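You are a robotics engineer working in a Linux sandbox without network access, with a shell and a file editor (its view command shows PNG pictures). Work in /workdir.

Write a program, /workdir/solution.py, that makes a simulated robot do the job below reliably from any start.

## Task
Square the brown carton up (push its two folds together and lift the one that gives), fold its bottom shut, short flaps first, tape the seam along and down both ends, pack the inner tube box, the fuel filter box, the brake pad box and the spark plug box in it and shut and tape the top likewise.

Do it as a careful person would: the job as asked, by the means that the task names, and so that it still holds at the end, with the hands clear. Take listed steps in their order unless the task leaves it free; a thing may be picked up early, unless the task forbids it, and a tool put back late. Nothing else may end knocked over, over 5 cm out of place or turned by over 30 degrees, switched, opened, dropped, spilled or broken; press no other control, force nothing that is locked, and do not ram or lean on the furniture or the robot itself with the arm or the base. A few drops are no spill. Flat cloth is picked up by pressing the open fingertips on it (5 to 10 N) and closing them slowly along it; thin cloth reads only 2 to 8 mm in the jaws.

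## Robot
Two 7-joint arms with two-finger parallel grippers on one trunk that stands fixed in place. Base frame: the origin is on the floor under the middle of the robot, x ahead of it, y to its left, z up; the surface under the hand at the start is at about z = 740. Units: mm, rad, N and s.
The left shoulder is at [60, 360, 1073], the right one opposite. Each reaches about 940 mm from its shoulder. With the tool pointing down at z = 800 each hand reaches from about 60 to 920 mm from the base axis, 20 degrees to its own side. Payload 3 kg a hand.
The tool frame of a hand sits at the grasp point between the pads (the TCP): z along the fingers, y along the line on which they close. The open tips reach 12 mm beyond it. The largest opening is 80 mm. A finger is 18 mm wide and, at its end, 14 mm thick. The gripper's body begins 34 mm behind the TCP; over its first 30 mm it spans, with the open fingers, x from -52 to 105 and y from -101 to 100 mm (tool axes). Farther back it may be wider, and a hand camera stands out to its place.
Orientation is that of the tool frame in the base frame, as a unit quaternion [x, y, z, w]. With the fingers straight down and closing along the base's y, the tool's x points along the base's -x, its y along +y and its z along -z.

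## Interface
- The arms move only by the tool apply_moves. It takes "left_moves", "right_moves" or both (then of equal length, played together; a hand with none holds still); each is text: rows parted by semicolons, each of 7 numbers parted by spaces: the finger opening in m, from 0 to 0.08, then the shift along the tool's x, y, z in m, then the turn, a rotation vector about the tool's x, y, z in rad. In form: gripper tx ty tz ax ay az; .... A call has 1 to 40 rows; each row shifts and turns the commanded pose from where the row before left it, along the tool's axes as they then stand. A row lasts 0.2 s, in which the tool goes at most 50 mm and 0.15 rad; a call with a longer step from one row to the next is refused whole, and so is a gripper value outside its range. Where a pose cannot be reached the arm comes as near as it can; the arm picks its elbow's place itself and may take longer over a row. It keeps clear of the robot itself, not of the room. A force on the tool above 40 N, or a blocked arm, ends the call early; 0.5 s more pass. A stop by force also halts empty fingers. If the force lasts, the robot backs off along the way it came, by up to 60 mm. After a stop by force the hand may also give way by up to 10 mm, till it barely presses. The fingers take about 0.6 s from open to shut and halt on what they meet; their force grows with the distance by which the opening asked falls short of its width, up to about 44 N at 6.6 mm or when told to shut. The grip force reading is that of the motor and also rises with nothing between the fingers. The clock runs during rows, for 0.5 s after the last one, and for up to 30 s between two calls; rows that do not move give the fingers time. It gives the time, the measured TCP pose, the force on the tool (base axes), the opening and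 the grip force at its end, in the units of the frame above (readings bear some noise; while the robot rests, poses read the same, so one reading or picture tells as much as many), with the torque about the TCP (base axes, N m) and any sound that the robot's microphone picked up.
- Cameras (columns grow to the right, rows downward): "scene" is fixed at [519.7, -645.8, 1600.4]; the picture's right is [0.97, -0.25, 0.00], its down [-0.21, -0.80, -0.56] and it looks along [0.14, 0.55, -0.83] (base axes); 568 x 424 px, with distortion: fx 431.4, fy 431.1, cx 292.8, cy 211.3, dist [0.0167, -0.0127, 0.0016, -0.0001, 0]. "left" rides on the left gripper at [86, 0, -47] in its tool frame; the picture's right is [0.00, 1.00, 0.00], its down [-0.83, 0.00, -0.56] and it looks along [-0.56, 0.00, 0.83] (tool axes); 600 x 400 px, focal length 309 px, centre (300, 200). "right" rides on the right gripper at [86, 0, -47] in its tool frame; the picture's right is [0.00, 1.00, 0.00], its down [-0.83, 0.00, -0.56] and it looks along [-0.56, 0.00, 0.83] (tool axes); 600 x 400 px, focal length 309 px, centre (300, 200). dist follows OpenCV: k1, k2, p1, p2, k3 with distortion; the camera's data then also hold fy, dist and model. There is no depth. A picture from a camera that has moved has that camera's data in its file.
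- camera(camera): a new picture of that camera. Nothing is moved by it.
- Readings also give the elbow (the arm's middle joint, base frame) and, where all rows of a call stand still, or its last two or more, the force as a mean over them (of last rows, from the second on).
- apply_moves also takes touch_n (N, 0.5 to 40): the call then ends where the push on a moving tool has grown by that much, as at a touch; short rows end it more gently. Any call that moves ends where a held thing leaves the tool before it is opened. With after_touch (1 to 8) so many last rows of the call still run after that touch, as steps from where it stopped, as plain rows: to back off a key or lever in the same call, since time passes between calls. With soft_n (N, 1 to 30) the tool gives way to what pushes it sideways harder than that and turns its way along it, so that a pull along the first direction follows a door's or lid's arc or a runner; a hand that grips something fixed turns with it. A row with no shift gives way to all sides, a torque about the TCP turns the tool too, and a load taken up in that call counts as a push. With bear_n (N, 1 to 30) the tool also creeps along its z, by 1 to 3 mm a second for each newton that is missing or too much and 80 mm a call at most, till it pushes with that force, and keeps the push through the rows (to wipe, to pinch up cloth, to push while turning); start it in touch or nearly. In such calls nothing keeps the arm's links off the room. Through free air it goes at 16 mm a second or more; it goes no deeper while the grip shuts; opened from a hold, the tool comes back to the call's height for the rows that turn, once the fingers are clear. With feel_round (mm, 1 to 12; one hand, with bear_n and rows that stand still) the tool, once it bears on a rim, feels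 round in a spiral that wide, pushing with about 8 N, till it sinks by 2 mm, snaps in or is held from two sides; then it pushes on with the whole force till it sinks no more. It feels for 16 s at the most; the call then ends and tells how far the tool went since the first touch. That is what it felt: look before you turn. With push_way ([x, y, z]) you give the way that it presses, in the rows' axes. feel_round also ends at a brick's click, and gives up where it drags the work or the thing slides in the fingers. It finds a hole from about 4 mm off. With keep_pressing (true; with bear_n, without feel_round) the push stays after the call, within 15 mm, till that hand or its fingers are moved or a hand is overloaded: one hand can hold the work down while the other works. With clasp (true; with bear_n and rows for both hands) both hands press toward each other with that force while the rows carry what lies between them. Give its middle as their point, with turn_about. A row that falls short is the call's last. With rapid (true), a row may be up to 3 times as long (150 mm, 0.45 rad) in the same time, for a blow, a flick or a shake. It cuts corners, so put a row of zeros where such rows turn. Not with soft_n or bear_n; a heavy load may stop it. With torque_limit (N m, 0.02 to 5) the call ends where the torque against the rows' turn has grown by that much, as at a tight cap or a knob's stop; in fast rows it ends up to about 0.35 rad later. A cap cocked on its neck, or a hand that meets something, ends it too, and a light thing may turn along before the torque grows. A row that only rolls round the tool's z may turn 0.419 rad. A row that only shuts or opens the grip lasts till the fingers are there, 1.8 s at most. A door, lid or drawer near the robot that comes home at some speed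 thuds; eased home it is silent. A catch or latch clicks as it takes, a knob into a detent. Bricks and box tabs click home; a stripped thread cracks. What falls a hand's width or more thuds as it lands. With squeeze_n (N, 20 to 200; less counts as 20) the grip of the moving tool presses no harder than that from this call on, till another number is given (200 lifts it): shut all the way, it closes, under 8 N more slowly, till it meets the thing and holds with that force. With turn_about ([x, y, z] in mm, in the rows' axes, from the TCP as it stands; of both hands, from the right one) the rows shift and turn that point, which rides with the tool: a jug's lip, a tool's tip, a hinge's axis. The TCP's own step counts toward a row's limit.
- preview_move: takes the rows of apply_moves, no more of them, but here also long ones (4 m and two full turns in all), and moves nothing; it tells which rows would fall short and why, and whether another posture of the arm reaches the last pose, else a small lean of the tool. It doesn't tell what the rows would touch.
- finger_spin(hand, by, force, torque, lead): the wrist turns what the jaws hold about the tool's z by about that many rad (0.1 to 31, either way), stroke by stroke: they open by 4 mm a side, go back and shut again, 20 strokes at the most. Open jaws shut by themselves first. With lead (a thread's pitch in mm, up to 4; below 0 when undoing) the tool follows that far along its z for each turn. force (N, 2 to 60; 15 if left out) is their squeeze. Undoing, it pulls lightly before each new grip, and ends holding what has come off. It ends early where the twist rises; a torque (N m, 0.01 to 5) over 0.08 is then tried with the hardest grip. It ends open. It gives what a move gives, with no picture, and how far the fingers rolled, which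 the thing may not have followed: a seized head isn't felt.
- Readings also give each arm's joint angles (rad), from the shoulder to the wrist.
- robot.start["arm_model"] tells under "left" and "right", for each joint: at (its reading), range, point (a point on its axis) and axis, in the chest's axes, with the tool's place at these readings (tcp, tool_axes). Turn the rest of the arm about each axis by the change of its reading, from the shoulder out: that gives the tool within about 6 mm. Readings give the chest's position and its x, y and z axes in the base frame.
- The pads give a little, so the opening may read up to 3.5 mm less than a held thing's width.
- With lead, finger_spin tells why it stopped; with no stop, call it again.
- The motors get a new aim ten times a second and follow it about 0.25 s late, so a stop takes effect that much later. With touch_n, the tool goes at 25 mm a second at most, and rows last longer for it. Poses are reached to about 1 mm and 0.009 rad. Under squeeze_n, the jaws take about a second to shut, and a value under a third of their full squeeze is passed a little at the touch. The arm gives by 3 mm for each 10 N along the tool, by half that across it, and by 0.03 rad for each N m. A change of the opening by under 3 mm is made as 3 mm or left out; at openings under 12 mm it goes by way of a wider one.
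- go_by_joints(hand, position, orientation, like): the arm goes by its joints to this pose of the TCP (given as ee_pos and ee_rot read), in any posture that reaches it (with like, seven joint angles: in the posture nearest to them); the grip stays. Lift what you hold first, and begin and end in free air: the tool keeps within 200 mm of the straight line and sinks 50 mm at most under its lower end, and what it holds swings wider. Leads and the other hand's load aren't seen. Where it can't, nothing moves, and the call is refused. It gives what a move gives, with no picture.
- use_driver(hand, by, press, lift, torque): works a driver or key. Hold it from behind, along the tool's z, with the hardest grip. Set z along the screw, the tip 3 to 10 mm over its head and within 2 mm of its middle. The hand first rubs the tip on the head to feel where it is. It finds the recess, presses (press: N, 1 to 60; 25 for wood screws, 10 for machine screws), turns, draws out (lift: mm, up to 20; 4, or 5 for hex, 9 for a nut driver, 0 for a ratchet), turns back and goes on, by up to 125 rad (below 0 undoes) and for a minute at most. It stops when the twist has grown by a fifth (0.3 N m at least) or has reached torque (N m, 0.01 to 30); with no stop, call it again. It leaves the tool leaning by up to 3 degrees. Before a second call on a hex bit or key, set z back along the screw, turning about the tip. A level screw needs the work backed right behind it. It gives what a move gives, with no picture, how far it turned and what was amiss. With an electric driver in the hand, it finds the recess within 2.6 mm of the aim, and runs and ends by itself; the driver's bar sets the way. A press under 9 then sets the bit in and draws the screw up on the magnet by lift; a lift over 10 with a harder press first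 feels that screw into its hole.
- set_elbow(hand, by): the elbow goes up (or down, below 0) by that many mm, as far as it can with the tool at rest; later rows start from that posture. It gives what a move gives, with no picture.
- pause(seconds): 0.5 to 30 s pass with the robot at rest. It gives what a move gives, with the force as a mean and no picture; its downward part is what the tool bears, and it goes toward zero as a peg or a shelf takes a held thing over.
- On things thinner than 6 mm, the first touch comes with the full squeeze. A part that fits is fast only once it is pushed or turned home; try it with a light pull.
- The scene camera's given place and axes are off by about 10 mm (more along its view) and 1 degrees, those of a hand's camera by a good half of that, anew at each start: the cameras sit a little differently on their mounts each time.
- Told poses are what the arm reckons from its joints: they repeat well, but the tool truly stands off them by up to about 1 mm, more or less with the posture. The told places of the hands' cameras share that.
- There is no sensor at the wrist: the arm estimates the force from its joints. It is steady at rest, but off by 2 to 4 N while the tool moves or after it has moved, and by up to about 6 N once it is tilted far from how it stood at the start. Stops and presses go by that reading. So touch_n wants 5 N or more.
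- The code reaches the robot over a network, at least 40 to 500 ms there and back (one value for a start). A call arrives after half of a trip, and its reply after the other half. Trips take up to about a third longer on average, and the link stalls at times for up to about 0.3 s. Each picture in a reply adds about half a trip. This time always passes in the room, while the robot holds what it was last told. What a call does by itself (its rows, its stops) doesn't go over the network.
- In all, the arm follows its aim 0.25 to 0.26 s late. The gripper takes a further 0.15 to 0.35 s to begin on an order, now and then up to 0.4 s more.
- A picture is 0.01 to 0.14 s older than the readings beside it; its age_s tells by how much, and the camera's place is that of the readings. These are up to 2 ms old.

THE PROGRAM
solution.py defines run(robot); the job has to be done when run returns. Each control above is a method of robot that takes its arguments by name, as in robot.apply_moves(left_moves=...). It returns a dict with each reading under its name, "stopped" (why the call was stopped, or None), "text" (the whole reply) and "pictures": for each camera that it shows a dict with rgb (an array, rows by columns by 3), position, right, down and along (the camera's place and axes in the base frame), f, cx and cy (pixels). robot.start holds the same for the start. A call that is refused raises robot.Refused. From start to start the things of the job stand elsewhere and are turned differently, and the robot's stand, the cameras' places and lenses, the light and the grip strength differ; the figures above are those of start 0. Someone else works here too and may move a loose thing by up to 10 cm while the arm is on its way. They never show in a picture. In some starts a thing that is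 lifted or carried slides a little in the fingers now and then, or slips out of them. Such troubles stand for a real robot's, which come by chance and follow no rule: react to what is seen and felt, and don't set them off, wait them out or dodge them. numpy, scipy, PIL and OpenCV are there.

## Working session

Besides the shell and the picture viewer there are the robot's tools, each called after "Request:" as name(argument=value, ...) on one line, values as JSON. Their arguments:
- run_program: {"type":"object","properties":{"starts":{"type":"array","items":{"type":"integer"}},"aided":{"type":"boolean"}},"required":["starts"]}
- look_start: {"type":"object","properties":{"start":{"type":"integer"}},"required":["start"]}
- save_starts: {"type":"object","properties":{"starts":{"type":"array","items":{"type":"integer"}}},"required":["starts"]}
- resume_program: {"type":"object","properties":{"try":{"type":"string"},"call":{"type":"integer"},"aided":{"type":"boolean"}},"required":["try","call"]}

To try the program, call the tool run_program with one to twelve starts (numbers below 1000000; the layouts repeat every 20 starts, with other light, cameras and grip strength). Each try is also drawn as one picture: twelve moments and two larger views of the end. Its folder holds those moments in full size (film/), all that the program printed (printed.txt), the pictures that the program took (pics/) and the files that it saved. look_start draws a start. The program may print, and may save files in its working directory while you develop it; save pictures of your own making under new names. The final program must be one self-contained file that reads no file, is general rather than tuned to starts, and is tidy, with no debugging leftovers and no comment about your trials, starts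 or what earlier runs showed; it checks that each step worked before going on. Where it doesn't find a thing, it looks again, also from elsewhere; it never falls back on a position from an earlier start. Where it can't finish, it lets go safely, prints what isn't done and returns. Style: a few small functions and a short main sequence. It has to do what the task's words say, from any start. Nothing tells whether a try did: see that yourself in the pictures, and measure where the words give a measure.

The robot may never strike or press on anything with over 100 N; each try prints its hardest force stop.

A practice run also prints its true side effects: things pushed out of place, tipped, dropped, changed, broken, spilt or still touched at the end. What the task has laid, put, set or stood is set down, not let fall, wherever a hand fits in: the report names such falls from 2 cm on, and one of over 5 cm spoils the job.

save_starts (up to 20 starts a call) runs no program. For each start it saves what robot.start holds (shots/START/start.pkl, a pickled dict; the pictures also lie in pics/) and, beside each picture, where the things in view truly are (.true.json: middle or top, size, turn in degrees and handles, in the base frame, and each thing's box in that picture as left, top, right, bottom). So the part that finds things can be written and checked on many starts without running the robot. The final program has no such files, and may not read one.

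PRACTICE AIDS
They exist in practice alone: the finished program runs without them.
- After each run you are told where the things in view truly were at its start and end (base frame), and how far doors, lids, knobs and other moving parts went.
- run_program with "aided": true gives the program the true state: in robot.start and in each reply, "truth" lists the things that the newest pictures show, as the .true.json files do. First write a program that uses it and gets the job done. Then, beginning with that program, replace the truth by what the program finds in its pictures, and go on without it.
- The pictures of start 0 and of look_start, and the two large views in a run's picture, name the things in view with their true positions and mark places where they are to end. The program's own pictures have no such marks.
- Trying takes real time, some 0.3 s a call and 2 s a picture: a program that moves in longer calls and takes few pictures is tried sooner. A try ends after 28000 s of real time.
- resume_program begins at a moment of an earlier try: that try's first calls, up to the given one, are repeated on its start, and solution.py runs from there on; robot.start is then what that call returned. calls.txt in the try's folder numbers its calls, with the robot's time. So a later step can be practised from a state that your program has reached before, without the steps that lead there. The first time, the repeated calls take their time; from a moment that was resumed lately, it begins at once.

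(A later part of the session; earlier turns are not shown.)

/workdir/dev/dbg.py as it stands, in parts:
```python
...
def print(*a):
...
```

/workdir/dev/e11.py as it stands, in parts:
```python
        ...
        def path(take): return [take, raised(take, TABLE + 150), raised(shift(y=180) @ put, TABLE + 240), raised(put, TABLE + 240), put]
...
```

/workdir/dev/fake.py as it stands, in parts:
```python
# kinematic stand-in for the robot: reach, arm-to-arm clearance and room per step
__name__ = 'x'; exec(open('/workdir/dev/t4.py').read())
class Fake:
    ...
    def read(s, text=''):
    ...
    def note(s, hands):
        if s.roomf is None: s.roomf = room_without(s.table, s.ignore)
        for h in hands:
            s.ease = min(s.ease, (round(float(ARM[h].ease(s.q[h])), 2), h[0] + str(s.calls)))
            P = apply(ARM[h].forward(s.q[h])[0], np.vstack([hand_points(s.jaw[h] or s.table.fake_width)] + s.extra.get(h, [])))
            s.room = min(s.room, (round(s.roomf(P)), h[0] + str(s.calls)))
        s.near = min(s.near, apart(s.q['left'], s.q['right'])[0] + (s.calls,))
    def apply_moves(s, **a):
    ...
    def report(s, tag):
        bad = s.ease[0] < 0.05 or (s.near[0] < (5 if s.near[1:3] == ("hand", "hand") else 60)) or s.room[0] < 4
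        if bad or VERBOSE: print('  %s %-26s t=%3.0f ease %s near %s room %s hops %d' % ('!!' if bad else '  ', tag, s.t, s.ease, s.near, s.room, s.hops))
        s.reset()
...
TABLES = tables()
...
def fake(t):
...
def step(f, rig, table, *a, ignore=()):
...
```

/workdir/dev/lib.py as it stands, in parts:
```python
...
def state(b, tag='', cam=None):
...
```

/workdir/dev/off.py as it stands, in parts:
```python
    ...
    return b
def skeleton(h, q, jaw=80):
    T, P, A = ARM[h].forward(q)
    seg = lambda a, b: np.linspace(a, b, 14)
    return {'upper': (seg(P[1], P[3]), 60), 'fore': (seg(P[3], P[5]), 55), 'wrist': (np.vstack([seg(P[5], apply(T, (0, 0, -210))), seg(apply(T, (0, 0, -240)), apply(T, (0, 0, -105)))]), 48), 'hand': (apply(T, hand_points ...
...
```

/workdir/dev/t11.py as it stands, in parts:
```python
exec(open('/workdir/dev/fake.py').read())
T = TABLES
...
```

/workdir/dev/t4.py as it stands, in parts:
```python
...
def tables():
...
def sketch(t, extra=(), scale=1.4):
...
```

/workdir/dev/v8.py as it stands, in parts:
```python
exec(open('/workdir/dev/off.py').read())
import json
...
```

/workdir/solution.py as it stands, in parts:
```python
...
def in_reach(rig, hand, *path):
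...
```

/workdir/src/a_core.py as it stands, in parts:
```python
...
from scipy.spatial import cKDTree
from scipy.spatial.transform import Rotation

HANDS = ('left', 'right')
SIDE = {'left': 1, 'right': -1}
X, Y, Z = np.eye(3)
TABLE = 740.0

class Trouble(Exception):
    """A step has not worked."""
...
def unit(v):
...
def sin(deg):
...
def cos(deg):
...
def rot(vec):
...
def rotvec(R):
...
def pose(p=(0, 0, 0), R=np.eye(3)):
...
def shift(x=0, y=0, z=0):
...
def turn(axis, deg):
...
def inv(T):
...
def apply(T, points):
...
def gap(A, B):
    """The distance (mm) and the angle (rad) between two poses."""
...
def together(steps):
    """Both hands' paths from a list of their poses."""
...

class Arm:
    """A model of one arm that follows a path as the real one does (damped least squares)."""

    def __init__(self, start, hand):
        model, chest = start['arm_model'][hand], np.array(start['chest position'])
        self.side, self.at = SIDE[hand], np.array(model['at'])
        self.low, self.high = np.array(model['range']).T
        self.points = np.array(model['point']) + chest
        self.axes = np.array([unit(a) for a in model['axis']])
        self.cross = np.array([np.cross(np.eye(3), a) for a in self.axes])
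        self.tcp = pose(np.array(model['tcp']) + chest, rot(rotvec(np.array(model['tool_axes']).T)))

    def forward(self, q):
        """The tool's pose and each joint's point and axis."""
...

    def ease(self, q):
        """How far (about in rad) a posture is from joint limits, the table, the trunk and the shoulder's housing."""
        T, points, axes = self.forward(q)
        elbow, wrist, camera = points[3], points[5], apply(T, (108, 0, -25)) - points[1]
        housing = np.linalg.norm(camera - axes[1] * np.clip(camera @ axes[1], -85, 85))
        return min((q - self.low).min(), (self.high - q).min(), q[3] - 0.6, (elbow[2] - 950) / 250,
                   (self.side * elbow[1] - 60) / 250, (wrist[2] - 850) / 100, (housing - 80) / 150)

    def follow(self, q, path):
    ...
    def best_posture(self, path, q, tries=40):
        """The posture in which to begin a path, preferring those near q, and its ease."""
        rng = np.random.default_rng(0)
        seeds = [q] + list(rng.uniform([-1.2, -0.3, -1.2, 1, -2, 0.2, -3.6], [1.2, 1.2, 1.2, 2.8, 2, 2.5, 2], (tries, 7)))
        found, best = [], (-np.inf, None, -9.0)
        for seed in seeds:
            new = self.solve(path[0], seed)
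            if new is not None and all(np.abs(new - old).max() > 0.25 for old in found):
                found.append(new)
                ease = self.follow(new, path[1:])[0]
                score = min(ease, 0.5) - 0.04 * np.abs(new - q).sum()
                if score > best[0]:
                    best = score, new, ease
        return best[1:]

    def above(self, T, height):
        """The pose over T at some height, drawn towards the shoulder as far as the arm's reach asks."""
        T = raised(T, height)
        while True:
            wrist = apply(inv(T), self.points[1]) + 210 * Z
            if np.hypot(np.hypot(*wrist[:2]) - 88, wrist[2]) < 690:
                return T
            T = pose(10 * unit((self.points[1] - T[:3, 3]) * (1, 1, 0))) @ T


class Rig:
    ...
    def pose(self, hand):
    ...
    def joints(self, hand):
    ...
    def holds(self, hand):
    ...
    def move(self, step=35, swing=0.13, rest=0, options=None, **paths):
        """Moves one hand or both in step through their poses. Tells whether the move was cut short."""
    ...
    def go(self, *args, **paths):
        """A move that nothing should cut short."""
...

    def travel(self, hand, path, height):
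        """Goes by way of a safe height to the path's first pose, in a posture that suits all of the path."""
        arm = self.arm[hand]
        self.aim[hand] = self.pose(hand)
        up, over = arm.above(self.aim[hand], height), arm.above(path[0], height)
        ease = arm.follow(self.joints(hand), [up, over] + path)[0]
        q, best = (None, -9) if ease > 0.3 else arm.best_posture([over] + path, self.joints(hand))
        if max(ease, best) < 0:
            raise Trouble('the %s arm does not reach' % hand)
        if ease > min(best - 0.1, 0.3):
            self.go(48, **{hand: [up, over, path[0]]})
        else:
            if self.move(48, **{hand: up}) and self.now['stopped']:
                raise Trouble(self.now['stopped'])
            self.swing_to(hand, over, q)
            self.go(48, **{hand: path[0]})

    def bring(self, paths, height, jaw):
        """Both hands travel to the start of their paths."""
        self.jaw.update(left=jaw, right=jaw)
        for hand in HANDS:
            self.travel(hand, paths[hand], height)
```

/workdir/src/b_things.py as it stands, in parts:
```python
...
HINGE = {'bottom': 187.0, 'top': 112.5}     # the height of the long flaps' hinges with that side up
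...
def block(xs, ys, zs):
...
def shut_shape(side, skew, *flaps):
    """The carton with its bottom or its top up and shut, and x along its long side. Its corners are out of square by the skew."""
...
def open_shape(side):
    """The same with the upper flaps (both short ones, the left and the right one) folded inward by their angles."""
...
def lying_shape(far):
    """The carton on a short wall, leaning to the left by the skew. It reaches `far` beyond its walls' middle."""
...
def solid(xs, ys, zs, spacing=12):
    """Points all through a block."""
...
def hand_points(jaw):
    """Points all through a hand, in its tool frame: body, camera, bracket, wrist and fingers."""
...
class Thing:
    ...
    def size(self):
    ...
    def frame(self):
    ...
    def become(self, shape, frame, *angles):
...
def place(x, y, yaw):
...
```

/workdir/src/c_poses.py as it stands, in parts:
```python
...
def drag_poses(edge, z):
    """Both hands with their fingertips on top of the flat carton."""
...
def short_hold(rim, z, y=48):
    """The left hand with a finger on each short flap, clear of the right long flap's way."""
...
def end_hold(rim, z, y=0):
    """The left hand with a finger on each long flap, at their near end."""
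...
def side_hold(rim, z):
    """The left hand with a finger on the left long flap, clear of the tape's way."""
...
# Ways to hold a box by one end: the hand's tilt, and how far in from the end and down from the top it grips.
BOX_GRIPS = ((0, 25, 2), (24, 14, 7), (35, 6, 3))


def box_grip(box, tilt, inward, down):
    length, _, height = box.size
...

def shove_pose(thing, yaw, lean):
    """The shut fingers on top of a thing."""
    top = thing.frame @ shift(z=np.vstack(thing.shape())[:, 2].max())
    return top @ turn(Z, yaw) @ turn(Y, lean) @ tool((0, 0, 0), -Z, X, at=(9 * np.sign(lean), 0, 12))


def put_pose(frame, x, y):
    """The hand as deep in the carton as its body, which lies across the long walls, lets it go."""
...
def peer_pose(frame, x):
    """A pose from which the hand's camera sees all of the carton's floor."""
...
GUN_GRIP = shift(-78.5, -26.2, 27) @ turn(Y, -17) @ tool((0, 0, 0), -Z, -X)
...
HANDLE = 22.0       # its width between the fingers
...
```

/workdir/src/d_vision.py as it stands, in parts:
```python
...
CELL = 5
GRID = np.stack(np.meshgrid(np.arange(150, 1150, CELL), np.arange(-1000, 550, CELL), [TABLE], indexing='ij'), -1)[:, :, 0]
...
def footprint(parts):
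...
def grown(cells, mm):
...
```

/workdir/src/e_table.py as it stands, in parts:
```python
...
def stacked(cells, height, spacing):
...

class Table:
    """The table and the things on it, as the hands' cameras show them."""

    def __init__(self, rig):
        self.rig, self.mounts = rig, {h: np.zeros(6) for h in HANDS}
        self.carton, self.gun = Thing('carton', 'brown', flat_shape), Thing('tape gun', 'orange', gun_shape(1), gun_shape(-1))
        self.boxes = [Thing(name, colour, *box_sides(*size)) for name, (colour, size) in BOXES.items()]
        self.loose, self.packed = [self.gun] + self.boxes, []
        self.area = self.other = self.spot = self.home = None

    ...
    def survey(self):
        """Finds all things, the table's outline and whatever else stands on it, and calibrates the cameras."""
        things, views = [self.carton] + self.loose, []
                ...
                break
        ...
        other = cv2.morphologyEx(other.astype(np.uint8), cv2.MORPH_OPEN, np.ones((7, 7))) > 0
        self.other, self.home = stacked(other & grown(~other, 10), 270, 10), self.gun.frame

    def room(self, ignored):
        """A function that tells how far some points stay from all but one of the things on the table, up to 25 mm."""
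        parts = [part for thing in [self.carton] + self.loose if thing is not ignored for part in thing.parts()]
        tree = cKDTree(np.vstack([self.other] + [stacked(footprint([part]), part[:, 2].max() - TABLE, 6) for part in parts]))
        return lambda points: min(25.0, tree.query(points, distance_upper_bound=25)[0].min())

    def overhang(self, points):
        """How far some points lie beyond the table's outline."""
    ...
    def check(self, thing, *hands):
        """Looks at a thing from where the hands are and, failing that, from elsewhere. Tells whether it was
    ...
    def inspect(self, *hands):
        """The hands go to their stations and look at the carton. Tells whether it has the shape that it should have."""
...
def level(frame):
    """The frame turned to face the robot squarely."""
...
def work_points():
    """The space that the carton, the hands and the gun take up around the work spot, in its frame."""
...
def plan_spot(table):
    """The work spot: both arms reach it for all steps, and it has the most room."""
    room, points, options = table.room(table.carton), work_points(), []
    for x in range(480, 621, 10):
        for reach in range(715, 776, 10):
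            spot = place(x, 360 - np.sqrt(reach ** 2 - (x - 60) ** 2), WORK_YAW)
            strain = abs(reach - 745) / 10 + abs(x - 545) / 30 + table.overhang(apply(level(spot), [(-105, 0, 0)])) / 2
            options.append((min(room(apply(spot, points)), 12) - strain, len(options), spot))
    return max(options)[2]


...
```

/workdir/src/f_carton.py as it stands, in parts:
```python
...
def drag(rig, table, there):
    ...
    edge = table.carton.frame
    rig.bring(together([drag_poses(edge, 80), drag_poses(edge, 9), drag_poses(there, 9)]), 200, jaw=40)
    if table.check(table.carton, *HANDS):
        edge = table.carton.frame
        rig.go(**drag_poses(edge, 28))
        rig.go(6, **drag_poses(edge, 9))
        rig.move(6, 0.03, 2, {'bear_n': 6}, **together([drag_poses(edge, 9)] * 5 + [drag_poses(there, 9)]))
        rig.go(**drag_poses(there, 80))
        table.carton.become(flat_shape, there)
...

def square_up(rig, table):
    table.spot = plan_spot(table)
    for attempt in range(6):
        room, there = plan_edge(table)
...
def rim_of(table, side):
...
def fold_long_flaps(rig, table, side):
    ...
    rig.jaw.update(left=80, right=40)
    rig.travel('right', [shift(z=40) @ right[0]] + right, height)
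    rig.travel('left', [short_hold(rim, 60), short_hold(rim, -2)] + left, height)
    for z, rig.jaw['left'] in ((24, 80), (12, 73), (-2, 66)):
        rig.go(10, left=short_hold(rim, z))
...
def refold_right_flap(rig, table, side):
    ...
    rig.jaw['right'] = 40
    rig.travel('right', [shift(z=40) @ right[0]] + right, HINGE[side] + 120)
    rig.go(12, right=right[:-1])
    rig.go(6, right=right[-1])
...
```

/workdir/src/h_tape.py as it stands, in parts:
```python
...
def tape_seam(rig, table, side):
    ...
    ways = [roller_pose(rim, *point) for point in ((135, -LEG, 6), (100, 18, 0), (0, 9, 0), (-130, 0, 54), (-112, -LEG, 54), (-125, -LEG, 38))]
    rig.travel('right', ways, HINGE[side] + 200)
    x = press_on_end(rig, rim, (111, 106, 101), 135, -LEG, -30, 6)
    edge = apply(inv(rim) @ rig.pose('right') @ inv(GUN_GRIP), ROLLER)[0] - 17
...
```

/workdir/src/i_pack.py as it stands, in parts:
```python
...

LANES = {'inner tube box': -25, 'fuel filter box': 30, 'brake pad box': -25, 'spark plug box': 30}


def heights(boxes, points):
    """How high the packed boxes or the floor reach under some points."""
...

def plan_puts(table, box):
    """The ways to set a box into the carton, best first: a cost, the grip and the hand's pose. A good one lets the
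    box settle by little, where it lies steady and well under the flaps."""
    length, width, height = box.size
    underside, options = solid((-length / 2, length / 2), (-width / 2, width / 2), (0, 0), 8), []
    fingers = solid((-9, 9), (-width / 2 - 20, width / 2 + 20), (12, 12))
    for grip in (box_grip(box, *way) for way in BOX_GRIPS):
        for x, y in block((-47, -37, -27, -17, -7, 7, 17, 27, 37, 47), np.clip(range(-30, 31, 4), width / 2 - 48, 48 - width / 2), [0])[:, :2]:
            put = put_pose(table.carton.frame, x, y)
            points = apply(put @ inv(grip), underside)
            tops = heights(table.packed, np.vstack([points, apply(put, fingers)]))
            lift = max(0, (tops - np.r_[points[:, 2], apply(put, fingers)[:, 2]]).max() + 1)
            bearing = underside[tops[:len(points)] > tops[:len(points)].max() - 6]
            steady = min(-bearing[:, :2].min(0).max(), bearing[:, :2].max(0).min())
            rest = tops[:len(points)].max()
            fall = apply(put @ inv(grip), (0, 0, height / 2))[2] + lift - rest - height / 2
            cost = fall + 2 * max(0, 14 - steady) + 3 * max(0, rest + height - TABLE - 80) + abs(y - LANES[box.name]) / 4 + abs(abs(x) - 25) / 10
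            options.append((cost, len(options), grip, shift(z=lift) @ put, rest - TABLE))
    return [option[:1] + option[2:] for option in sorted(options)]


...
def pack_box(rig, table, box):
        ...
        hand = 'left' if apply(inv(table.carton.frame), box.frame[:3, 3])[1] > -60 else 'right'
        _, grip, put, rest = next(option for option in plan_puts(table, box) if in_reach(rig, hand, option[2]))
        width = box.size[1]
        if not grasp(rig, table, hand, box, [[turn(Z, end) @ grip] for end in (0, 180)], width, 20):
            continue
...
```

View /workdir/v/a.png

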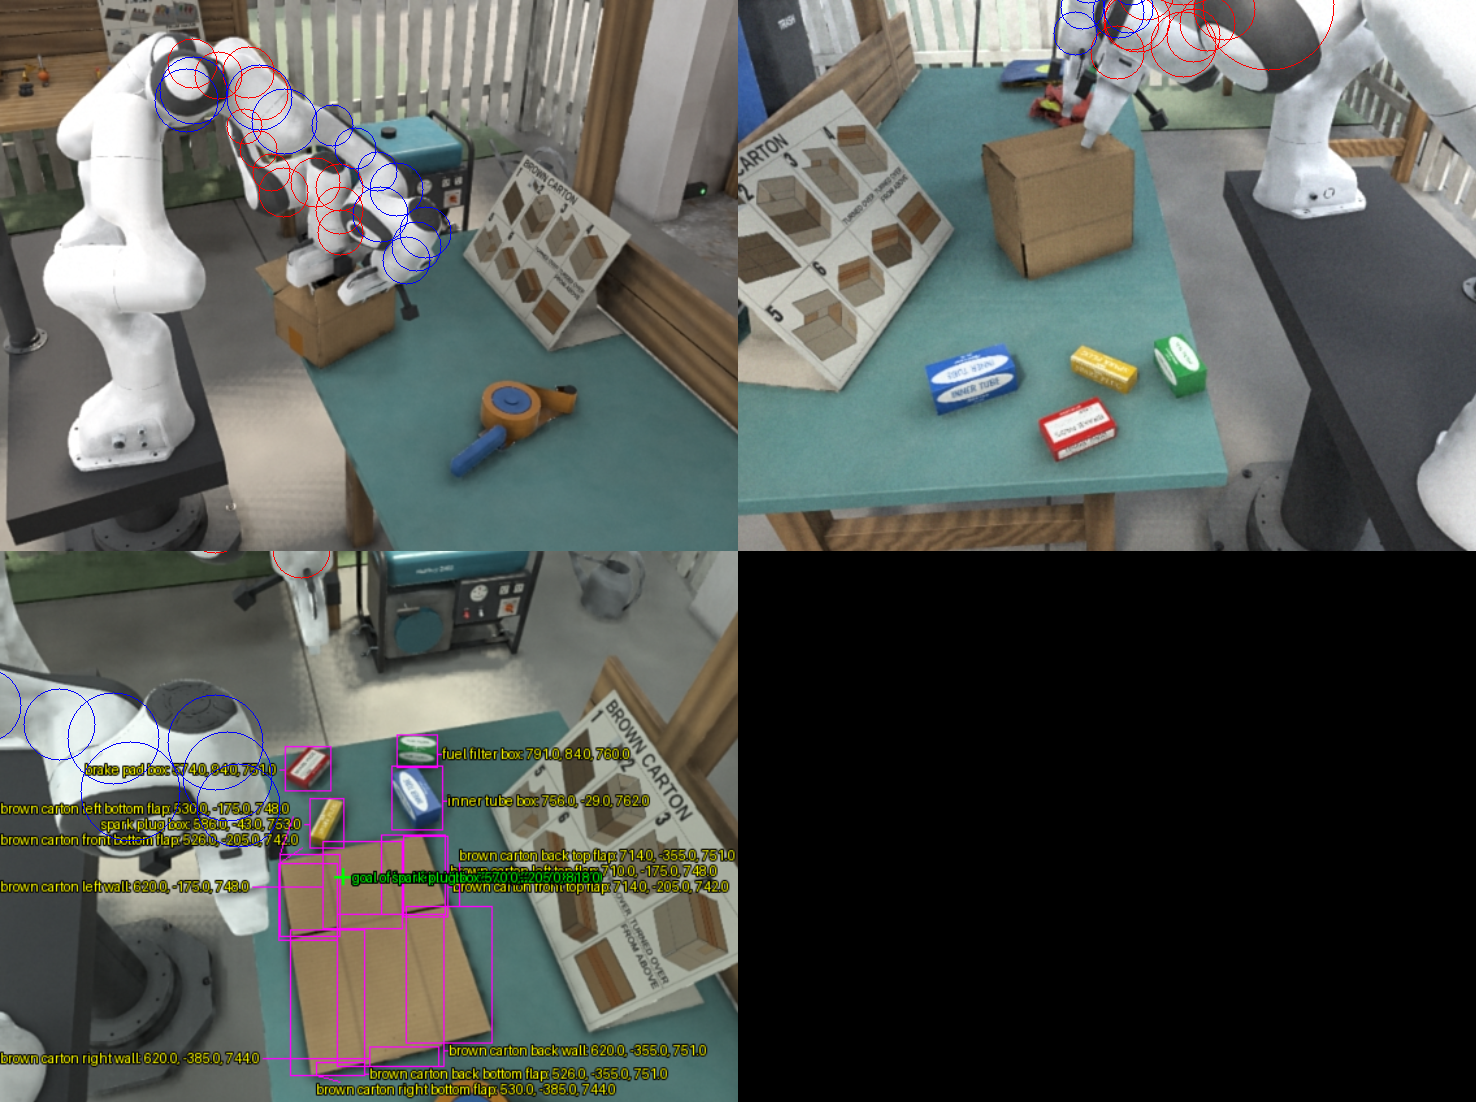

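```bash
cd /workdir && rm -rf old/src_085 && cp -r src old/src_085 && python3 - <<'E'
import re
p='src/a_core.py'; s=open(p).read()
s=s.replace('''class Arm:
    """A model''','''# Balls (x, y, z, radius) that cover a hand with its wrist, and a forearm (back from the wrist, towards its inner side).
HAND_BALLS = np.array([(0, 0, -230, 48), (0, 0, -180, 48), (0, 0, -130, 48), (0, -65, -70, 38), (0, 65, -70, 38), (88, 0, -66, 22)])
FOREARM_BALLS = np.array([(390, 0, 85), (300, 0, 60), (240, 0, 60), (170, 75, 40), (110, 75, 40), (50, 75, 40), (0, 75, 52), (0, 0, 52)])


def hand_balls(T):
    return np.c_[apply(T, HAND_BALLS[:, :3]), HAND_BALLS[:, 3]]


class Arm:
    """A model''')
s=s.replace('''        self.tcp = pose(np.array(model['tcp']) + chest, rot(rotvec(np.array(model['tool_axes']).T)))
''','''        self.tcp = pose(np.array(model['tcp']) + chest, rot(rotvec(np.array(model['tool_axes']).T)))
        self.neighbour = np.zeros((1, 4))       # the balls of the other arm
''')
s=s.replace('''    def ease(self, q):
        """How far (about in rad) a posture is from joint limits, the table, the trunk and the shoulder's housing."""
        T, points, axes = self.forward(q)
        elbow, wrist, camera = points[3], points[5], apply(T, (108, 0, -25)) - points[1]
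        housing = np.linalg.norm(camera - axes[1] * np.clip(camera @ axes[1], -85, 85))
        return min((q - self.low).min(), (self.high - q).min(), q[3] - 0.6, (elbow[2] - 950) / 250,
                   (self.side * elbow[1] - 60) / 250, (wrist[2] - 850) / 100, (housing - 80) / 150)
''','''    def forearm(self, points, axes):
        return np.c_[points[5] + self.side * FOREARM_BALLS[:, :2] @ (axes[4], -axes[5]), FOREARM_BALLS[:, 2]]

    def ease(self, q):
        """How far (about in rad) a posture is from joint limits, the table, the trunk and the shoulder's housing.
        It counts for less where the forearm is near the other arm."""
        T, points, axes = self.forward(q)
        elbow, wrist, camera = points[3], points[5], apply(T, (108, 0, -25)) - points[1]
        housing = np.linalg.norm(camera - axes[1] * np.clip(camera @ axes[1], -85, 85))
        own = min(0.5, (q - self.low).min(), (self.high - q).min(), q[3] - 0.6, (elbow[2] - 950) / 250,
                  (self.side * elbow[1] - 60) / 250, (wrist[2] - 850) / 100, (housing - 80) / 150)
        balls = self.forearm(points, axes)
        apart = (cdist(balls[:, :3], self.neighbour[:, :3]) - balls[:, 3:] - self.neighbour[:, 3]).min()
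        return own * np.interp(apart, (-60, 0, 50), (0.02, 0.2, 1))
''')
s=s.replace("score = min(ease, 0.5) - 0.04 * np.abs(new - q).sum()","score = ease - 0.025 * np.abs(new - q).sum()")
s=s.replace('''drawn towards the shoulder as far as the arm's reach asks."""''','''moved towards the shoulder or away from it as the arm's reach asks."""''')
s=s.replace('''            if np.hypot(np.hypot(*wrist[:2]) - 88, wrist[2]) < 690:
                return T
            T = pose(10 * unit((self.points[1] - T[:3, 3]) * (1, 1, 0))) @ T
''','''            reach = np.hypot(np.hypot(*wrist[:2]) - 88, wrist[2])
            if 290 < reach < 690:
                return T
            T = pose(10 * np.sign(reach - 500) * unit((self.points[1] - T[:3, 3]) * (1, 1, 0))) @ T
''')
s=s.replace('''    def travel(self, hand, path, height):
        """Goes by way of a safe height to the path's first pose, in a posture that suits all of the path."""
        arm = self.arm[hand]
''','''    def minding(self, hand, beside=()):
        """A hand's arm, which knows where the other arm is and in which poses the other hand is going to be."""
        other = self.arm[OTHER[hand]]
        T, points, axes = other.forward(self.joints(OTHER[hand]))
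        self.arm[hand].neighbour = np.vstack([other.forearm(points, axes)] + [hand_balls(B) for B in list(beside) or [T]])
        return self.arm[hand]

    def travel(self, hand, path, height, beside=()):
        """Goes by way of a safe height to the path's first pose, in a posture that suits all of the path."""
        arm = self.minding(hand, beside)
''')
s=s.replace("self.travel(hand, paths[hand], height)","self.travel(hand, paths[hand], height, paths[OTHER[hand]])")
s=s.replace("SIDE = {'left': 1, 'right': -1}\n","SIDE = {'left': 1, 'right': -1}\nOTHER = {'left': 'right', 'right': 'left'}\n")
s=s.replace("from scipy.spatial.transform","from scipy.spatial.distance import cdist\nfrom scipy.spatial.transform")
open(p,'w').write(s)

p='src/e_table.py'; s=open(p).read()
s=s.replace('''        self.other, self.home = stacked(other & grown(~other, 10), 270, 10), self.gun.frame
''','''        depth = np.cumsum(other, axis=0) * other        # like a leaflet's stand, it rises from its near edge
        self.other = np.vstack([GRID[depth >= k] + 2 * CELL * k * Z for k in range(1, 28)])
        self.home = self.gun.frame
''')
s=s.replace('''    def room(self, ignored):
        """A function that tells how far some points stay from all but one of the things on the table, up to 25 mm."""
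        parts = [part for thing in [self.carton] + self.loose if thing is not ignored for part in thing.parts()]
        tree = cKDTree(np.vstack([self.other] + [stacked(footprint([part]), part[:, 2].max() - TABLE, 6) for part in parts]))
        return lambda points: min(25.0, tree.query(points, distance_upper_bound=25)[0].min())
''','''    def room(self, *ignored, planned=()):
        """A function that tells how far some points stay from the things on the table and from some planned parts."""
        parts = [part for thing in [self.carton] + self.loose if thing not in ignored for part in thing.parts()] + list(planned)
        return room_from(np.vstack([self.other] + [stacked(footprint([part]), part[:, 2].max() - TABLE, 6) for part in parts]))
''')
s=s.replace('''class Table:
''','''def room_from(obstacles):
    """A function that tells how far some points stay from the obstacles' points, up to 25 mm."""
    tree = cKDTree(obstacles, balanced_tree=False)
    return lambda points: min(25.0, tree.query(points, distance_upper_bound=25)[0].min())


class Table:
''')
open(p,'w').write(s)
E
rm -f dev/table*.pkl; cat > dev/t14.py <<'E'
exec(open('/workdir/dev/t4.py').read())
T = tables(); P = work_points(); ims = []
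for n, t in sorted(T.items()):
    t0 = time.time(); room = t.room(t.carton, *t.boxes); dt = time.time() - t0
    s = place(545, 360 - np.sqrt(745 ** 2 - 485 ** 2), 20)
    print(n, len(t.other), '%.2f' % dt, ' '.join('%d:%d' % (x, room(apply(place(x, 360 - np.sqrt(745 ** 2 - (x - 60) ** 2), 20), P))) for x in range(500, 621, 20)), 'gun', t.gun.state)
    W = apply(s, P); im = sketch(t, [(W[W[:, 2] < TABLE + 55], (255, 0, 255))], 1.2); cv2.putText(im, str(n), (5, 20), 0, 0.7, (0, 0, 255), 2); ims.append(im)
cv2.imwrite('/workdir/v/a.png', np.vstack([np.hstack(ims[k:k + 5]) for k in range(0, 20, 5)]))
E
time python3 dev/t14.py
```

```text
0 41212 0.01 500:25 520:25 540:25 560:25 580:22 600:19 620:21 gun [ 678.32 -570.05   10.08]
1 56910 0.01 500:13 520:18 540:25 560:25 580:25 600:16 620:15 gun [ 687.85 -497.82   30.  ]
2 68771 0.01 500:1 520:2 540:1 560:0 580:2 600:1 620:0 gun [ 590.78 -441.67   -0.03]
3 53944 0.01 500:25 520:25 540:25 560:25 580:25 600:25 620:25 gun [ 686.11 -637.43   -0.36]
4 66086 0.01 500:25 520:25 540:25 560:25 580:25 600:25 620:25 gun [ 801.94 -553.64   -5.96]
5 75130 0.01 500:2 520:1 540:1 560:1 580:7 600:5 620:0 gun [ 574.22 -469.08   -3.05]
6 24395 0.00 500:25 520:25 540:25 560:25 580:25 600:25 620:25 gun [ 779.19 -519.33  -16.44]
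7 68747 0.01 500:4 520:6 540:6 560:9 580:14 600:15 620:15 gun [ 627.8  -470.2    10.05]
8 53088 0.01 500:15 520:18 540:23 560:25 580:25 600:22 620:15 gun [ 700.37 -498.42   22.04]
9 80741 0.01 500:25 520:25 540:25 560:25 580:23 600:9 620:1 gun [ 745.29 -595.67  -12.69]
10 41888 0.01 500:25 520:25 540:25 560:25 580:24 600:19 620:23 gun [ 679.9  -570.53   10.13]
11 56130 0.01 500:25 520:25 540:25 560:25 580:25 600:25 620:25 gun [ 689.38 -590.15   21.57]
12 61233 0.01 500:25 520:25 540:25 560:25 580:25 600:25 620:19 gun [ 704.08 -542.95   20.61]
13 53712 0.01 500:2 520:2 540:6 560:7 580:7 600:15 620:15 gun [ 665.19 -444.85    5.13]
14 39249 0.01 500:25 520:25 540:25 560:25 580:25 600:25 620:25 gun [ 787.16 -598.76   28.31]
15 73497 0.01 500:2 520:12 540:0 560:2 580:1 600:0 620:0 gun [ 520.27 -529.88   24.23]
16 64902 0.01 500:25 520:25 540:25 560:25 580:25 600:25 620:25 gun [ 697.97 -584.64    4.8 ]
17 64814 0.01 500:18 520:22 540:25 560:25 580:25 600:25 620:15 gun [ 702.45 -512.25   32.03]
18 79243 0.01 500:25 520:25 540:22 560:16 580:15 600:15 620:0 gun [ 638.19 -585.52   -2.16]
19 65482 0.01 500:15 520:15 540:15 560:15 580:15 600:14 620:1 gun [ 570.14 -529.46   -5.31]
real	1m44.192s
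user	2m6.489s
sys	0m0.384s
```

View /workdir/v/a.png

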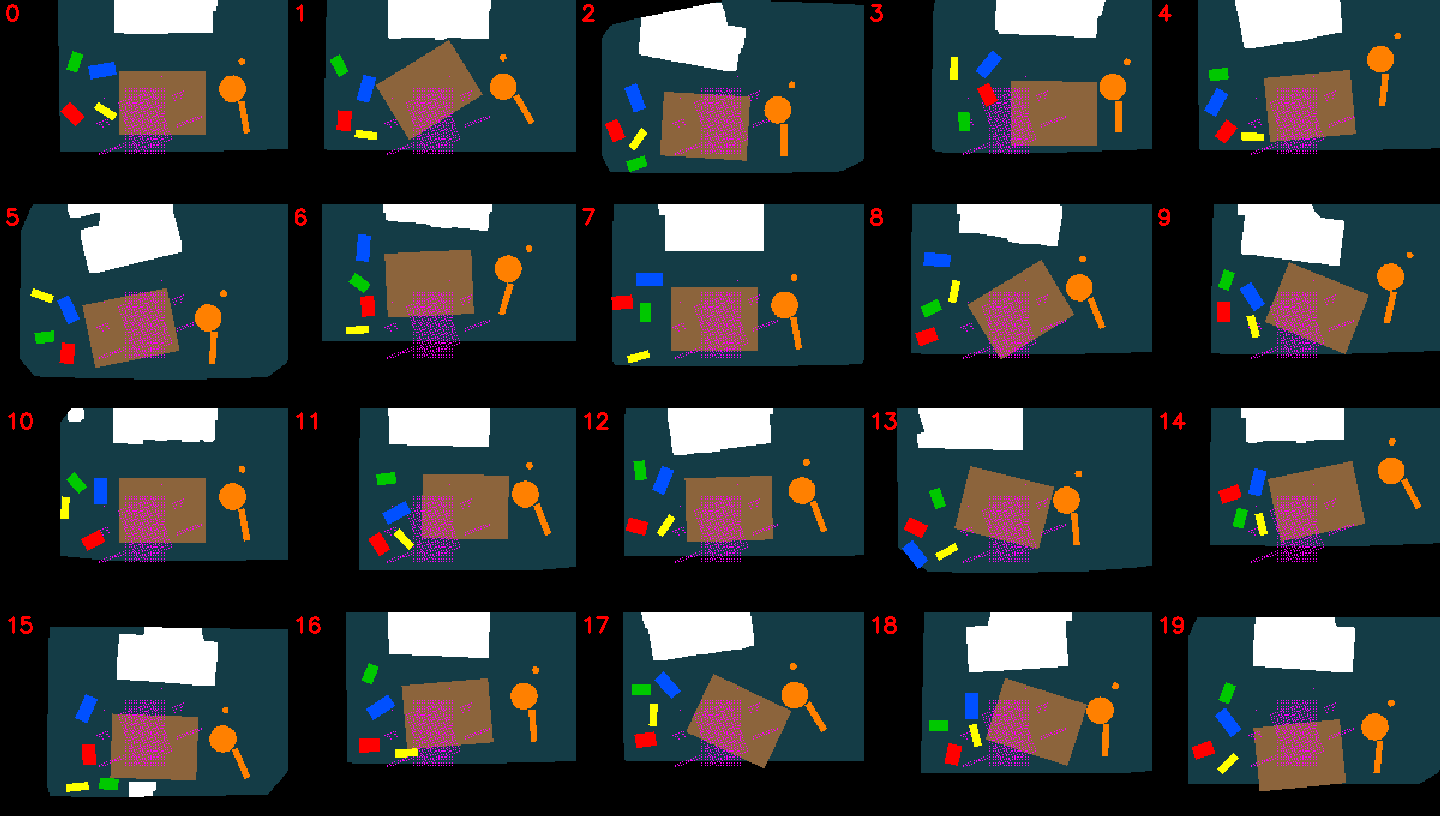

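```bash
cd /workdir && cat > src/g_take.py <<'E'


# ---------------------------------------------------------------- taking things
# A way is a path of the hand in a thing's frame that begins with the grip.

def reach(rig, hand, *path):
    """The ease with which a hand can come down on a path and follow it."""
    arm = rig.minding(hand)
    return arm.best_posture([arm.above(path[0], 280), *path], rig.joints(hand), 8)[1]


def opening(width):
    return max(width + 18, 44)


def plan_take(rig, hand, room, frame, ways, width, margin):
    """The way to take a thing at this frame that has the most room and ease, or None."""
    best = 0.04, None
    for way in ways:
        free = room(apply(frame @ way[0], hand_points(opening(width))))
        if free > margin:
            best = max(best, (min(free / 60, reach(rig, hand, *(frame @ T for T in way))), way), key=lambda entry: entry[0])
    return best[1]


def plan_shove(rig, table, hand, thing, suits):
    """The hand's pose on a thing and the shortest slide to a frame that suits, or None."""
    room, fist = table.room(thing), hand_points(0)
    body = stacked(footprint(thing.parts()), 10, 10)
    least = min(room(body), 6) - 2
    for slide in (mm * np.array([cos(a), sin(a), 0]) for mm in range(20, 231, 15) for a in range(0, 360, 15)):
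        if table.overhang(thing.frame[None, :3, 3] + slide + 50 * unit(slide)) > 0 \
                or min(room(body + s * slide) for s in np.linspace(0.1, 1, 7)) < least or not suits(pose(slide) @ thing.frame):
            continue
        presses = [shove_pose(thing, yaw, lean) for lean in (0, 25, -25) for yaw in range(0, 360, 20)]
        frees = [min(12, *(room(apply(press, fist) + s * slide) for s in (0, 0.5, 1))) for press in presses]
        for k in np.argsort(np.negative(frees), kind='stable'):
            if frees[k] > 5 and reach(rig, hand, presses[k], pose(slide) @ presses[k]) > 0.15:
                return presses[k], slide


def shove(rig, table, hand, thing, suits):
    """The fingertips press on a thing and slide it to a frame that suits. Tells whether there is such a frame."""
    plan = plan_shove(rig, table, hand, thing, suits)
    if plan:
        press, slide = shift(z=4) @ plan[0], plan[1]
        rig.jaw[hand] = 0
        rig.travel(hand, [shift(z=90) @ press, press, pose(slide) @ press], 280)
        if table.check(thing, hand):
            rig.move(12, **{hand: press})
            rig.move(8, 0.03, 2, {'bear_n': 12 if thing is table.gun else 6}, **{hand: [press] * 6 + [pose(slide) @ press]})
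            rig.go(**{hand: shift(z=90) @ rig.aim[hand]})
            thing.state[:2] += slide[:2]
            table.check(thing, hand)
    return bool(plan)


def clear_away(rig, table, thing):
    """A thing is slid out of the space that the work takes up, to where a hand can take it beside the standing carton."""
    if thing is table.gun:
        hand, ways, width, shape, gone = 'right', [[GUN_GRIP]], HANDLE, shut_shape('bottom', 0)(), []
    else:
        hand, ways, width = 'left', box_ways(box_grip(thing, *BOX_GRIPS[PACKING[thing.name][1]])), thing.size[1]
        shape, gone = open_shape('top')(0, 0, -55, -55), table.boxes[:table.boxes.index(thing)]
    room = table.room(table.carton, thing, *gone, planned=[apply(table.spot, part) for part in shape])
    work = room_from(apply(table.spot, work_points()))
    body = apply(inv(thing.frame), filled(thing.parts()))

    def suits(frame, margin=18):
        return work(apply(frame, body)) > margin and plan_take(rig, hand, room, frame, ways, width, margin - 4) is not None

    if not suits(thing.frame, 10):
        shove(rig, table, hand, thing, suits)


def make_room(rig, table):
    table.spot = plan_spot(table)
    for thing in 3 * sorted(table.loose, key=lambda thing: -gap(thing.frame, table.spot)[0]):
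        clear_away(rig, table, thing)


def grasp(rig, table, hand, thing, ways, width, squeeze):
    """One attempt to grip a thing, which is that wide between the fingers. Gives the way that was chosen if it has worked."""
    room = table.room(thing)
    way = plan_take(rig, hand, room, thing.frame, ways, width, 4)
    if way is None:
        if not shove(rig, table, hand, thing, lambda frame: plan_take(rig, hand, room, frame, ways, width, 14) is not None):
            raise Trouble('there is no room to take the ' + thing.name)
        return None
    rig.jaw[hand] = opening(width)
    rig.travel(hand, [shift(z=100) @ thing.frame @ way[0]] + [thing.frame @ T for T in way], 280)
    if table.check(thing, hand):
        take = thing.frame @ way[0]
        rig.go(**{hand: shift(z=35) @ take})
        if not rig.move(10, options={'touch_n': 10}, **{hand: take}):
            rig.grip(squeeze, **{hand: 0})
            if abs(rig.width(hand) - width) < 6:
                return way
        rig.grip(**{hand: opening(width)})
        rig.move(**{hand: shift(z=100) @ take})
        table.check(thing, hand)


def let_go(rig, hand):
    """What the hand still holds is lowered until it rests. Then the hand opens and rises."""
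    if rig.holds(hand):
        here = rig.pose(hand)
        rig.move(10, options={'touch_n': 8}, **{hand: shift(z=TABLE + 15 - here[2, 3]) @ here})
        rig.grip(**{hand: min(80, rig.width(hand) + 10)})
    rig.move(**{hand: shift(z=100) @ rig.aim[hand]})
E
python3 - <<'E'
p='/workdir/src/e_table.py'; s=open(p).read()
s=s.replace('''def room_from(obstacles):''','''def filled(parts):
    """Points all through some parts and down to the table."""
    return np.vstack([stacked(footprint([part]), part[:, 2].max() - TABLE, 6) for part in parts])


def room_from(obstacles):''')
s=s.replace('''        return room_from(np.vstack([self.other] + [stacked(footprint([part]), part[:, 2].max() - TABLE, 6) for part in parts]))
''','''        return room_from(np.vstack([self.other] + [filled([part]) for part in parts]))
''')
s=s.replace('''    """The work spot: both arms reach it for all steps, and it has the most room."""
    room, points, options = table.room(table.carton), work_points(), []
''','''    """The work spot: both arms reach it for all steps, and it has room or can be cleared."""
    fixed, loose, points, options = table.room(table.carton, *table.loose), table.room(table.carton), work_points(), []
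''')
s=s.replace('''            options.append((min(room(apply(spot, points)), 12) - strain, len(options), spot))''','''            free = min(fixed(apply(spot, points)), 12) + min(loose(apply(spot, points)), 12) / 12
            options.append((free - strain, len(options), spot))''')
s=s.replace("for reach in range(715, 776, 10):","for stretch in range(715, 776, 10):").replace("np.sqrt(reach ** 2","np.sqrt(stretch ** 2").replace("abs(reach - 745)","abs(stretch - 745)")
open(p,'w').write(s)

p='/workdir/src/c_poses.py'; s=open(p).read()
s=s.replace('''BOX_GRIPS = ((0, 25, 2), (24, 14, 7), (35, 6, 3))
''','''BOX_GRIPS = ((0, 25, 2), (24, 14, 7), (35, 6, 3))
# Each box's lane (its y in the carton) and the grip that suits its layer.
PACKING = {'inner tube box': (-25, 1), 'fuel filter box': (30, 2), 'brake pad box': (-25, 0), 'spark plug box': (30, 0)}
''')
s=s.replace('''def shove_pose(''','''def box_ways(grip):
    return [[turn(Z, end) @ grip] for end in (0, 180)]


def shove_pose(''')
open(p,'w').write(s)

p='/workdir/src/f_carton.py'; s=open(p).read()
s=s.replace('''    rig.bring(together([drag_poses(edge, 80), drag_poses(edge, 9), drag_poses(there, 9)]), 200, jaw=40)
    if table.check(table.carton, *HANDS):
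        edge = table.carton.frame
        rig.go(**drag_poses(edge, 28))
        rig.go(6, **drag_poses(edge, 9))
        rig.move(6, 0.03, 2, {'bear_n': 6}, **together([drag_poses(edge, 9)] * 5 + [drag_poses(there, 9)]))
''','''    rig.bring(together([drag_poses(edge, 80), drag_poses(edge, 9), drag_poses(there, 9)]), 200, jaw=40)
    if table.check(table.carton, *HANDS):
        edge = table.carton.frame
        rig.move(12, **drag_poses(edge, 17))
        rig.move(6, 0.03, 2, {'bear_n': 6}, **together([drag_poses(edge, 17)] * 8 + [drag_poses(there, 17)]))
''')
s=s.replace('''    table.spot = plan_spot(table)
    for attempt in range(6):''','''    for attempt in range(6):''')
s=s.replace('''    rig.travel('right', [shift(z=40) @ right[0]] + right, height)
    rig.travel('left', [short_hold(rim, 60), short_hold(rim, -2)] + left, height)
''','''    rig.travel('right', [shift(z=40) @ right[0]] + right, height, [short_hold(rim, 60), short_hold(rim, -2), left[-2]])
    rig.travel('left', [short_hold(rim, 60), short_hold(rim, -2)] + left, height, right[-2:])
''')
s=s.replace('''    rig.travel('right', [shift(z=40) @ right[0]] + right, HINGE[side] + 120)
''','''    rig.travel('right', [shift(z=40) @ right[0]] + right, HINGE[side] + 120, [end_hold(rim_of(table, side), 0)])
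''')
open(p,'w').write(s)

p='/workdir/src/h_tape.py'; s=open(p).read()
s=s.replace("    rig.travel('right', ways, HINGE[side] + 200)\n","    rig.travel('right', ways, HINGE[side] + 200, [side_hold(rim, 0)])\n")
open(p,'w').write(s)

p='/workdir/src/i_pack.py'; s=open(p).read()
s=s.replace('''LANES = {'inner tube box': -25, 'fuel filter box': 30, 'brake pad box': -25, 'spark plug box': 30}


''','')
s=s.replace('''def plan_puts(table, box):
    """The ways to set a box into the carton, best first: a cost, the grip and the hand's pose. A good one lets the
    box settle by little, where it lies steady and well under the flaps."""
    length, width, height = box.size
    underside, options = solid((-length / 2, length / 2), (-width / 2, width / 2), (0, 0), 8), []
    fingers = solid((-9, 9), (-width / 2 - 20, width / 2 + 20), (12, 12))
    for grip in (box_grip(box, *way) for way in BOX_GRIPS):
        for x, y in block((-47, -37, -27, -17, -7, 7, 17, 27, 37, 47), np.clip(range(-30, 31, 4), width / 2 - 48, 48 - width / 2), [0])[:, :2]:
            put = put_pose(table.carton.frame, x, y)
            points = apply(put @ inv(grip), underside)
            tops = heights(table.packed, np.vstack([points, apply(put, fingers)]))
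            lift = max(0, (tops - np.r_[points[:, 2], apply(put, fingers)[:, 2]]).max() + 1)
            bearing = underside[tops[:len(points)] > tops[:len(points)].max() - 6]
            steady = min(-bearing[:, :2].min(0).max(), bearing[:, :2].max(0).min())
            rest = tops[:len(points)].max()
            fall = apply(put @ inv(grip), (0, 0, height / 2))[2] + lift - rest - height / 2
            cost = fall + 2 * max(0, 14 - steady) + 3 * max(0, rest + height - TABLE - 80) + abs(y - LANES[box.name]) / 4 + abs(abs(x) - 25) / 10
            options.append((cost, len(options), grip, shift(z=lift) @ put, rest - TABLE))
    return [option[:1] + option[2:] for option in sorted(options)]
''','''def plan_put(rig, table, hand, box, grip):
    """The best way to set a box that is held by this grip into the carton: a cost, the grip, the hand's pose and the
    height at which the box comes to rest. A good one lets it settle by little, where it lies steady and well under the flaps."""
    length, width, height = box.size
    underside, options = solid((-length / 2, length / 2), (-width / 2, width / 2), (0, 0), 8), []
    fingers = solid((-9, 9), (-width / 2 - 20, width / 2 + 20), (12, 12))
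    for x, y in block((-47, -37, -27, -17, -7, 7, 17, 27, 37, 47), np.clip(range(-30, 31, 4), width / 2 - 48, 48 - width / 2), [0])[:, :2]:
        put = put_pose(table.carton.frame, x, y)
        points = np.vstack([apply(put @ inv(grip), underside), apply(put, fingers)])
        tops = heights(table.packed, points)
        put = shift(z=max(0, (tops - points[:, 2]).max() + 1)) @ put
        rest = tops[:len(underside)].max()
        bearing = underside[tops[:len(underside)] > rest - 6, :2]
        steady = min(-bearing.min(0).max(), bearing.max(0).min())
        fall = apply(put @ inv(grip), (0, 0, height / 2))[2] - rest - height / 2
        stray = abs(y - PACKING[box.name][0]) / 4 + abs(abs(x) - 25) / 10
        options.append((fall + stray + 2 * max(0, 14 - steady) + 3 * max(0, rest + height - TABLE - 80), grip, put, rest - TABLE))
    options.sort(key=lambda option: option[0])
    return next((option for option in options if reach(rig, hand, option[2]) > 0.05), options[0])


def plan_packing(rig, table, hand, box):
    """The best way to set a box into the carton among those with a grip for which there is room."""
    options = sorted((plan_put(rig, table, hand, box, box_grip(box, *way)) for way in BOX_GRIPS), key=lambda option: option[0])
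    room = table.room(box)
    return next((option for option in options if option[0] < options[0][0] + 18
                 and plan_take(rig, hand, room, box.frame, box_ways(option[1]), box.size[1], 4)), options[0])[1:]
''')
s=s.replace('''        _, grip, put, rest = next(option for option in plan_puts(table, box) if in_reach(rig, hand, option[2]))
''','''        grip, put, rest = plan_packing(rig, table, hand, box)
''')
s=s.replace("[[turn(Z, end) @ grip] for end in (0, 180)], width, 20)","box_ways(grip), width, 20)")
open(p,'w').write(s)

p='/workdir/src/j_main.py'; s=open(p).read()
s=s.replace("        square_up(rig, table)\n","        make_room(rig, table)\n        square_up(rig, table)\n")
open(p,'w').write(s)

p='/workdir/dev/off.py'; s=open(p).read()
a=s.index('def skeleton')
s=s[:a]+'''HP = hand_points(80); HP = HP[HP[:, 2] > -105][::2]
def skeleton(h, q, jaw=80):
    T, P, A = ARM[h].forward(q)
    return {'fore': ARM[h].forearm(P, A), 'wrist': hand_balls(T)[:3], 'hand': np.c_[apply(T, HP), np.zeros(len(HP))]}
def apart(ql, qr):
    L, R = skeleton('left', ql), skeleton('right', qr)
    return sorted((round((cdist(a[:, :3], b[:, :3]) - a[:, 3:] - b[:, 3]).min()), na, nb) for na, a in L.items() for nb, b in R.items())
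'''
open(p,'w').write(s)
p='/workdir/dev/fake.py'; s=open(p).read()
s=s.replace('''else 60)) or''','''else 15)) or''')
s=s.replace("s.near = min(s.near, apart(s.q['left'], s.q['right'])[0] + (s.calls,))","s.near = min([s.near] + [a + (s.calls,) for a in apart(s.q['left'], s.q['right']) if a[0] < 5 or a[1:] != ('hand', 'hand')])")
open(p,'w').write(s)
E
cat > dev/t7.py <<'E'
# t7.py q|v layouts...: the whole job on the kinematic stand-in
exec(open('/workdir/dev/fake.py').read())
import sys, copy
VERBOSE = sys.argv[1] == 'v'
def is_inside(rig, table, hand, box, x):
    rig.travel(hand, [peer_pose(table.carton.frame, x)], 262); table.loose.remove(box); table.packed.append(box)
    print('       ', box.name, apply(inv(table.carton.frame), box.frame[:3, 3])[:2], box.parts()[0][:, 2].min() - TABLE) if VERBOSE else 0
    return True
_shove = shove
def shove(rig, table, hand, thing, *a):
    b = thing.state.copy(); ok = _shove(rig, table, hand, thing, *a); print('     shove', thing.name, (thing.state - b)[:2] if ok else 'NO PLAN'); return ok
def tape(rig, t, side):
    t.fake_width = 22; step(crease_short_flaps, rig, t, side); step(fold_long_flaps, rig, t, side); step(hold_shut, rig, t, side, 2); t.home = t.gun.frame; step(take_gun, rig, t, ignore=(t.gun,))
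    step(tape_seam, rig, t, side, ignore=(t.gun,)); rig.move(left=pose(60 * t.carton.frame[:3, 1] + 90 * Z) @ rig.aim['left']); step(bring_gun_home, rig, t, ignore=(t.gun,)); t.inspect(*HANDS)
def job(n, t):
    robot, rig = fake(t); t0 = time.time(); print('layout', n, plan_spot(t)[:2, 3])
    step(make_room, rig, t, ignore=t.loose); step(square_up, rig, t)
    step(flip, rig, t, 'stand', t.spot, open_shape('bottom'), 0, 0, 0, 0); step(spread_flaps, rig, t, 'bottom')
    t.carton.state[:3] += (3, 5, 4); tape(rig, t, 'bottom')
    t.carton.become(shut_shape('bottom', 2), t.spot @ shift(10, 12) @ turn(Z, 11))
    step(straighten, rig, t, 'bottom', t.spot @ turn(Z, -6))
    step(flip, rig, t, 'tip', level(t.spot), lying_shape(59), 0)
    step(flip, rig, t, 'right', t.spot, open_shape('top'), 0, 0, 0, 0); step(spread_flaps, rig, t, 'top')
    for box in t.boxes:
        t.fake_width = box.size[1]; step(pack_box, rig, t, box, ignore=(box,))
    t.inspect(*HANDS); tape(rig, t, 'top'); print('   cpu %.0f' % (time.time() - t0)) if VERBOSE else 0
for n in map(int, sys.argv[2:]): job(n, TABLES[n])
E
nproc; time python3 dev/t7.py v 0
```

```text
2
layout 0 [ 550.   -201.18]
     shove spark plug box [24.59 91.76]
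     shove brake pad box [-30.31  17.5 ]
     make_room                  t= 29 ease (0.5, 'l10') near (177, 'hand', 'fore', 4) room (25, 'l10') hops 0
     square_up                  t= 67 ease (0.5, 'l12') near (152, 'hand', 'fore', 18) room (11, 'r15') hops 0
     flip stand                 t=108 ease (0.27, 'l29') near (245, 'hand', 'wrist', 28) room (25, 'l24') hops 2
     spread_flaps bottom        t=124 ease (0.5, 'l38') near (40, 'wrist', 'fore', 40) room (25, 'l38') hops 0
     crease_short_flaps bottom  t=141 ease (0.26, 'r47') near (125, 'hand', 'wrist', 48) room (25, 'l45') hops 0
     fold_long_flaps bottom     t=172 ease (0.5, 'l55') near (34, 'wrist', 'hand', 60) room (25, 'l55') hops 1
     hold_shut bottom           t=182 ease (0.5, 'l65') near (42, 'hand', 'fore', 65) room (25, 'l65') hops 0
     take_gun                   t=193 ease (0.5, 'r70') near (189, 'hand', 'fore', 70) room (25, 'r70') hops 0
     tape_seam bottom           t=236 ease (0.15, 'r82') near (67, 'wrist', 'hand', 79) room (25, 'l79') hops 0
     bring_gun_home             t=247 ease (0.45, 'l87') near (204, 'wrist', 'hand', 87) room (25, 'l87') hops 0
     straighten bottom          t=276 ease (0.35, 'r100') near (223, 'hand', 'wrist', 100) room (25, 'l100') hops 1
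     flip tip                   t=315 ease (0.5, 'l104') near (246, 'hand', 'wrist', 110) room (25, 'l104') hops 3
     flip right                 t=351 ease (0.5, 'l120') near (245, 'hand', 'wrist', 124) room (25, 'l120') hops 2
     spread_flaps top           t=368 ease (0.5, 'l134') near (40, 'wrist', 'fore', 135) room (25, 'l134') hops 0
        inner tube box [ -6.88 -23.  ] 7.0
     pack_box inner tube box    t=391 ease (0.31, 'l142') near (69, 'wrist', 'fore', 148) room (18, 'l145') hops 2
        fuel filter box [-22.42  27.  ] 7.0
     pack_box fuel filter box   t=408 ease (0.5, 'l153') near (85, 'wrist', 'fore', 160) room (25, 'l153') hops 0
        brake pad box [-12. -22.] 51.0
     pack_box brake pad box     t=425 ease (0.48, 'l166') near (72, 'wrist', 'fore', 168) room (19, 'l163') hops 0
        spark plug box [ 0.94 30.  ] 47.0
     pack_box spark plug box    t=449 ease (0.5, 'l169') near (76, 'wrist', 'fore', 169) room (25, 'l169') hops 2
     crease_short_flaps top     t=475 ease (0.19, 'r185') near (79, 'fore', 'fore', 186) room (25, 'l181') hops 1
     fold_long_flaps top        t=506 ease (0.5, 'l195') near (34, 'wrist', 'hand', 200) room (25, 'l195') hops 1
     hold_shut top              t=516 ease (0.33, 'l207') near (42, 'hand', 'fore', 205) room (25, 'l205') hops 0
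     take_gun                   t=527 ease (0.5, 'r210') near (194, 'hand', 'fore', 214) room (25, 'r210') hops 0
     tape_seam top              t=570 ease (0.06, 'r222') near (67, 'wrist', 'hand', 219) room (25, 'l219') hops 0
     bring_gun_home             t=581 ease (0.37, 'l227') near (204, 'wrist', 'hand', 227) room (25, 'l227') hops 0
   cpu 15
real	0m16.182s
user	0m14.208s
sys	0m1.407s
```

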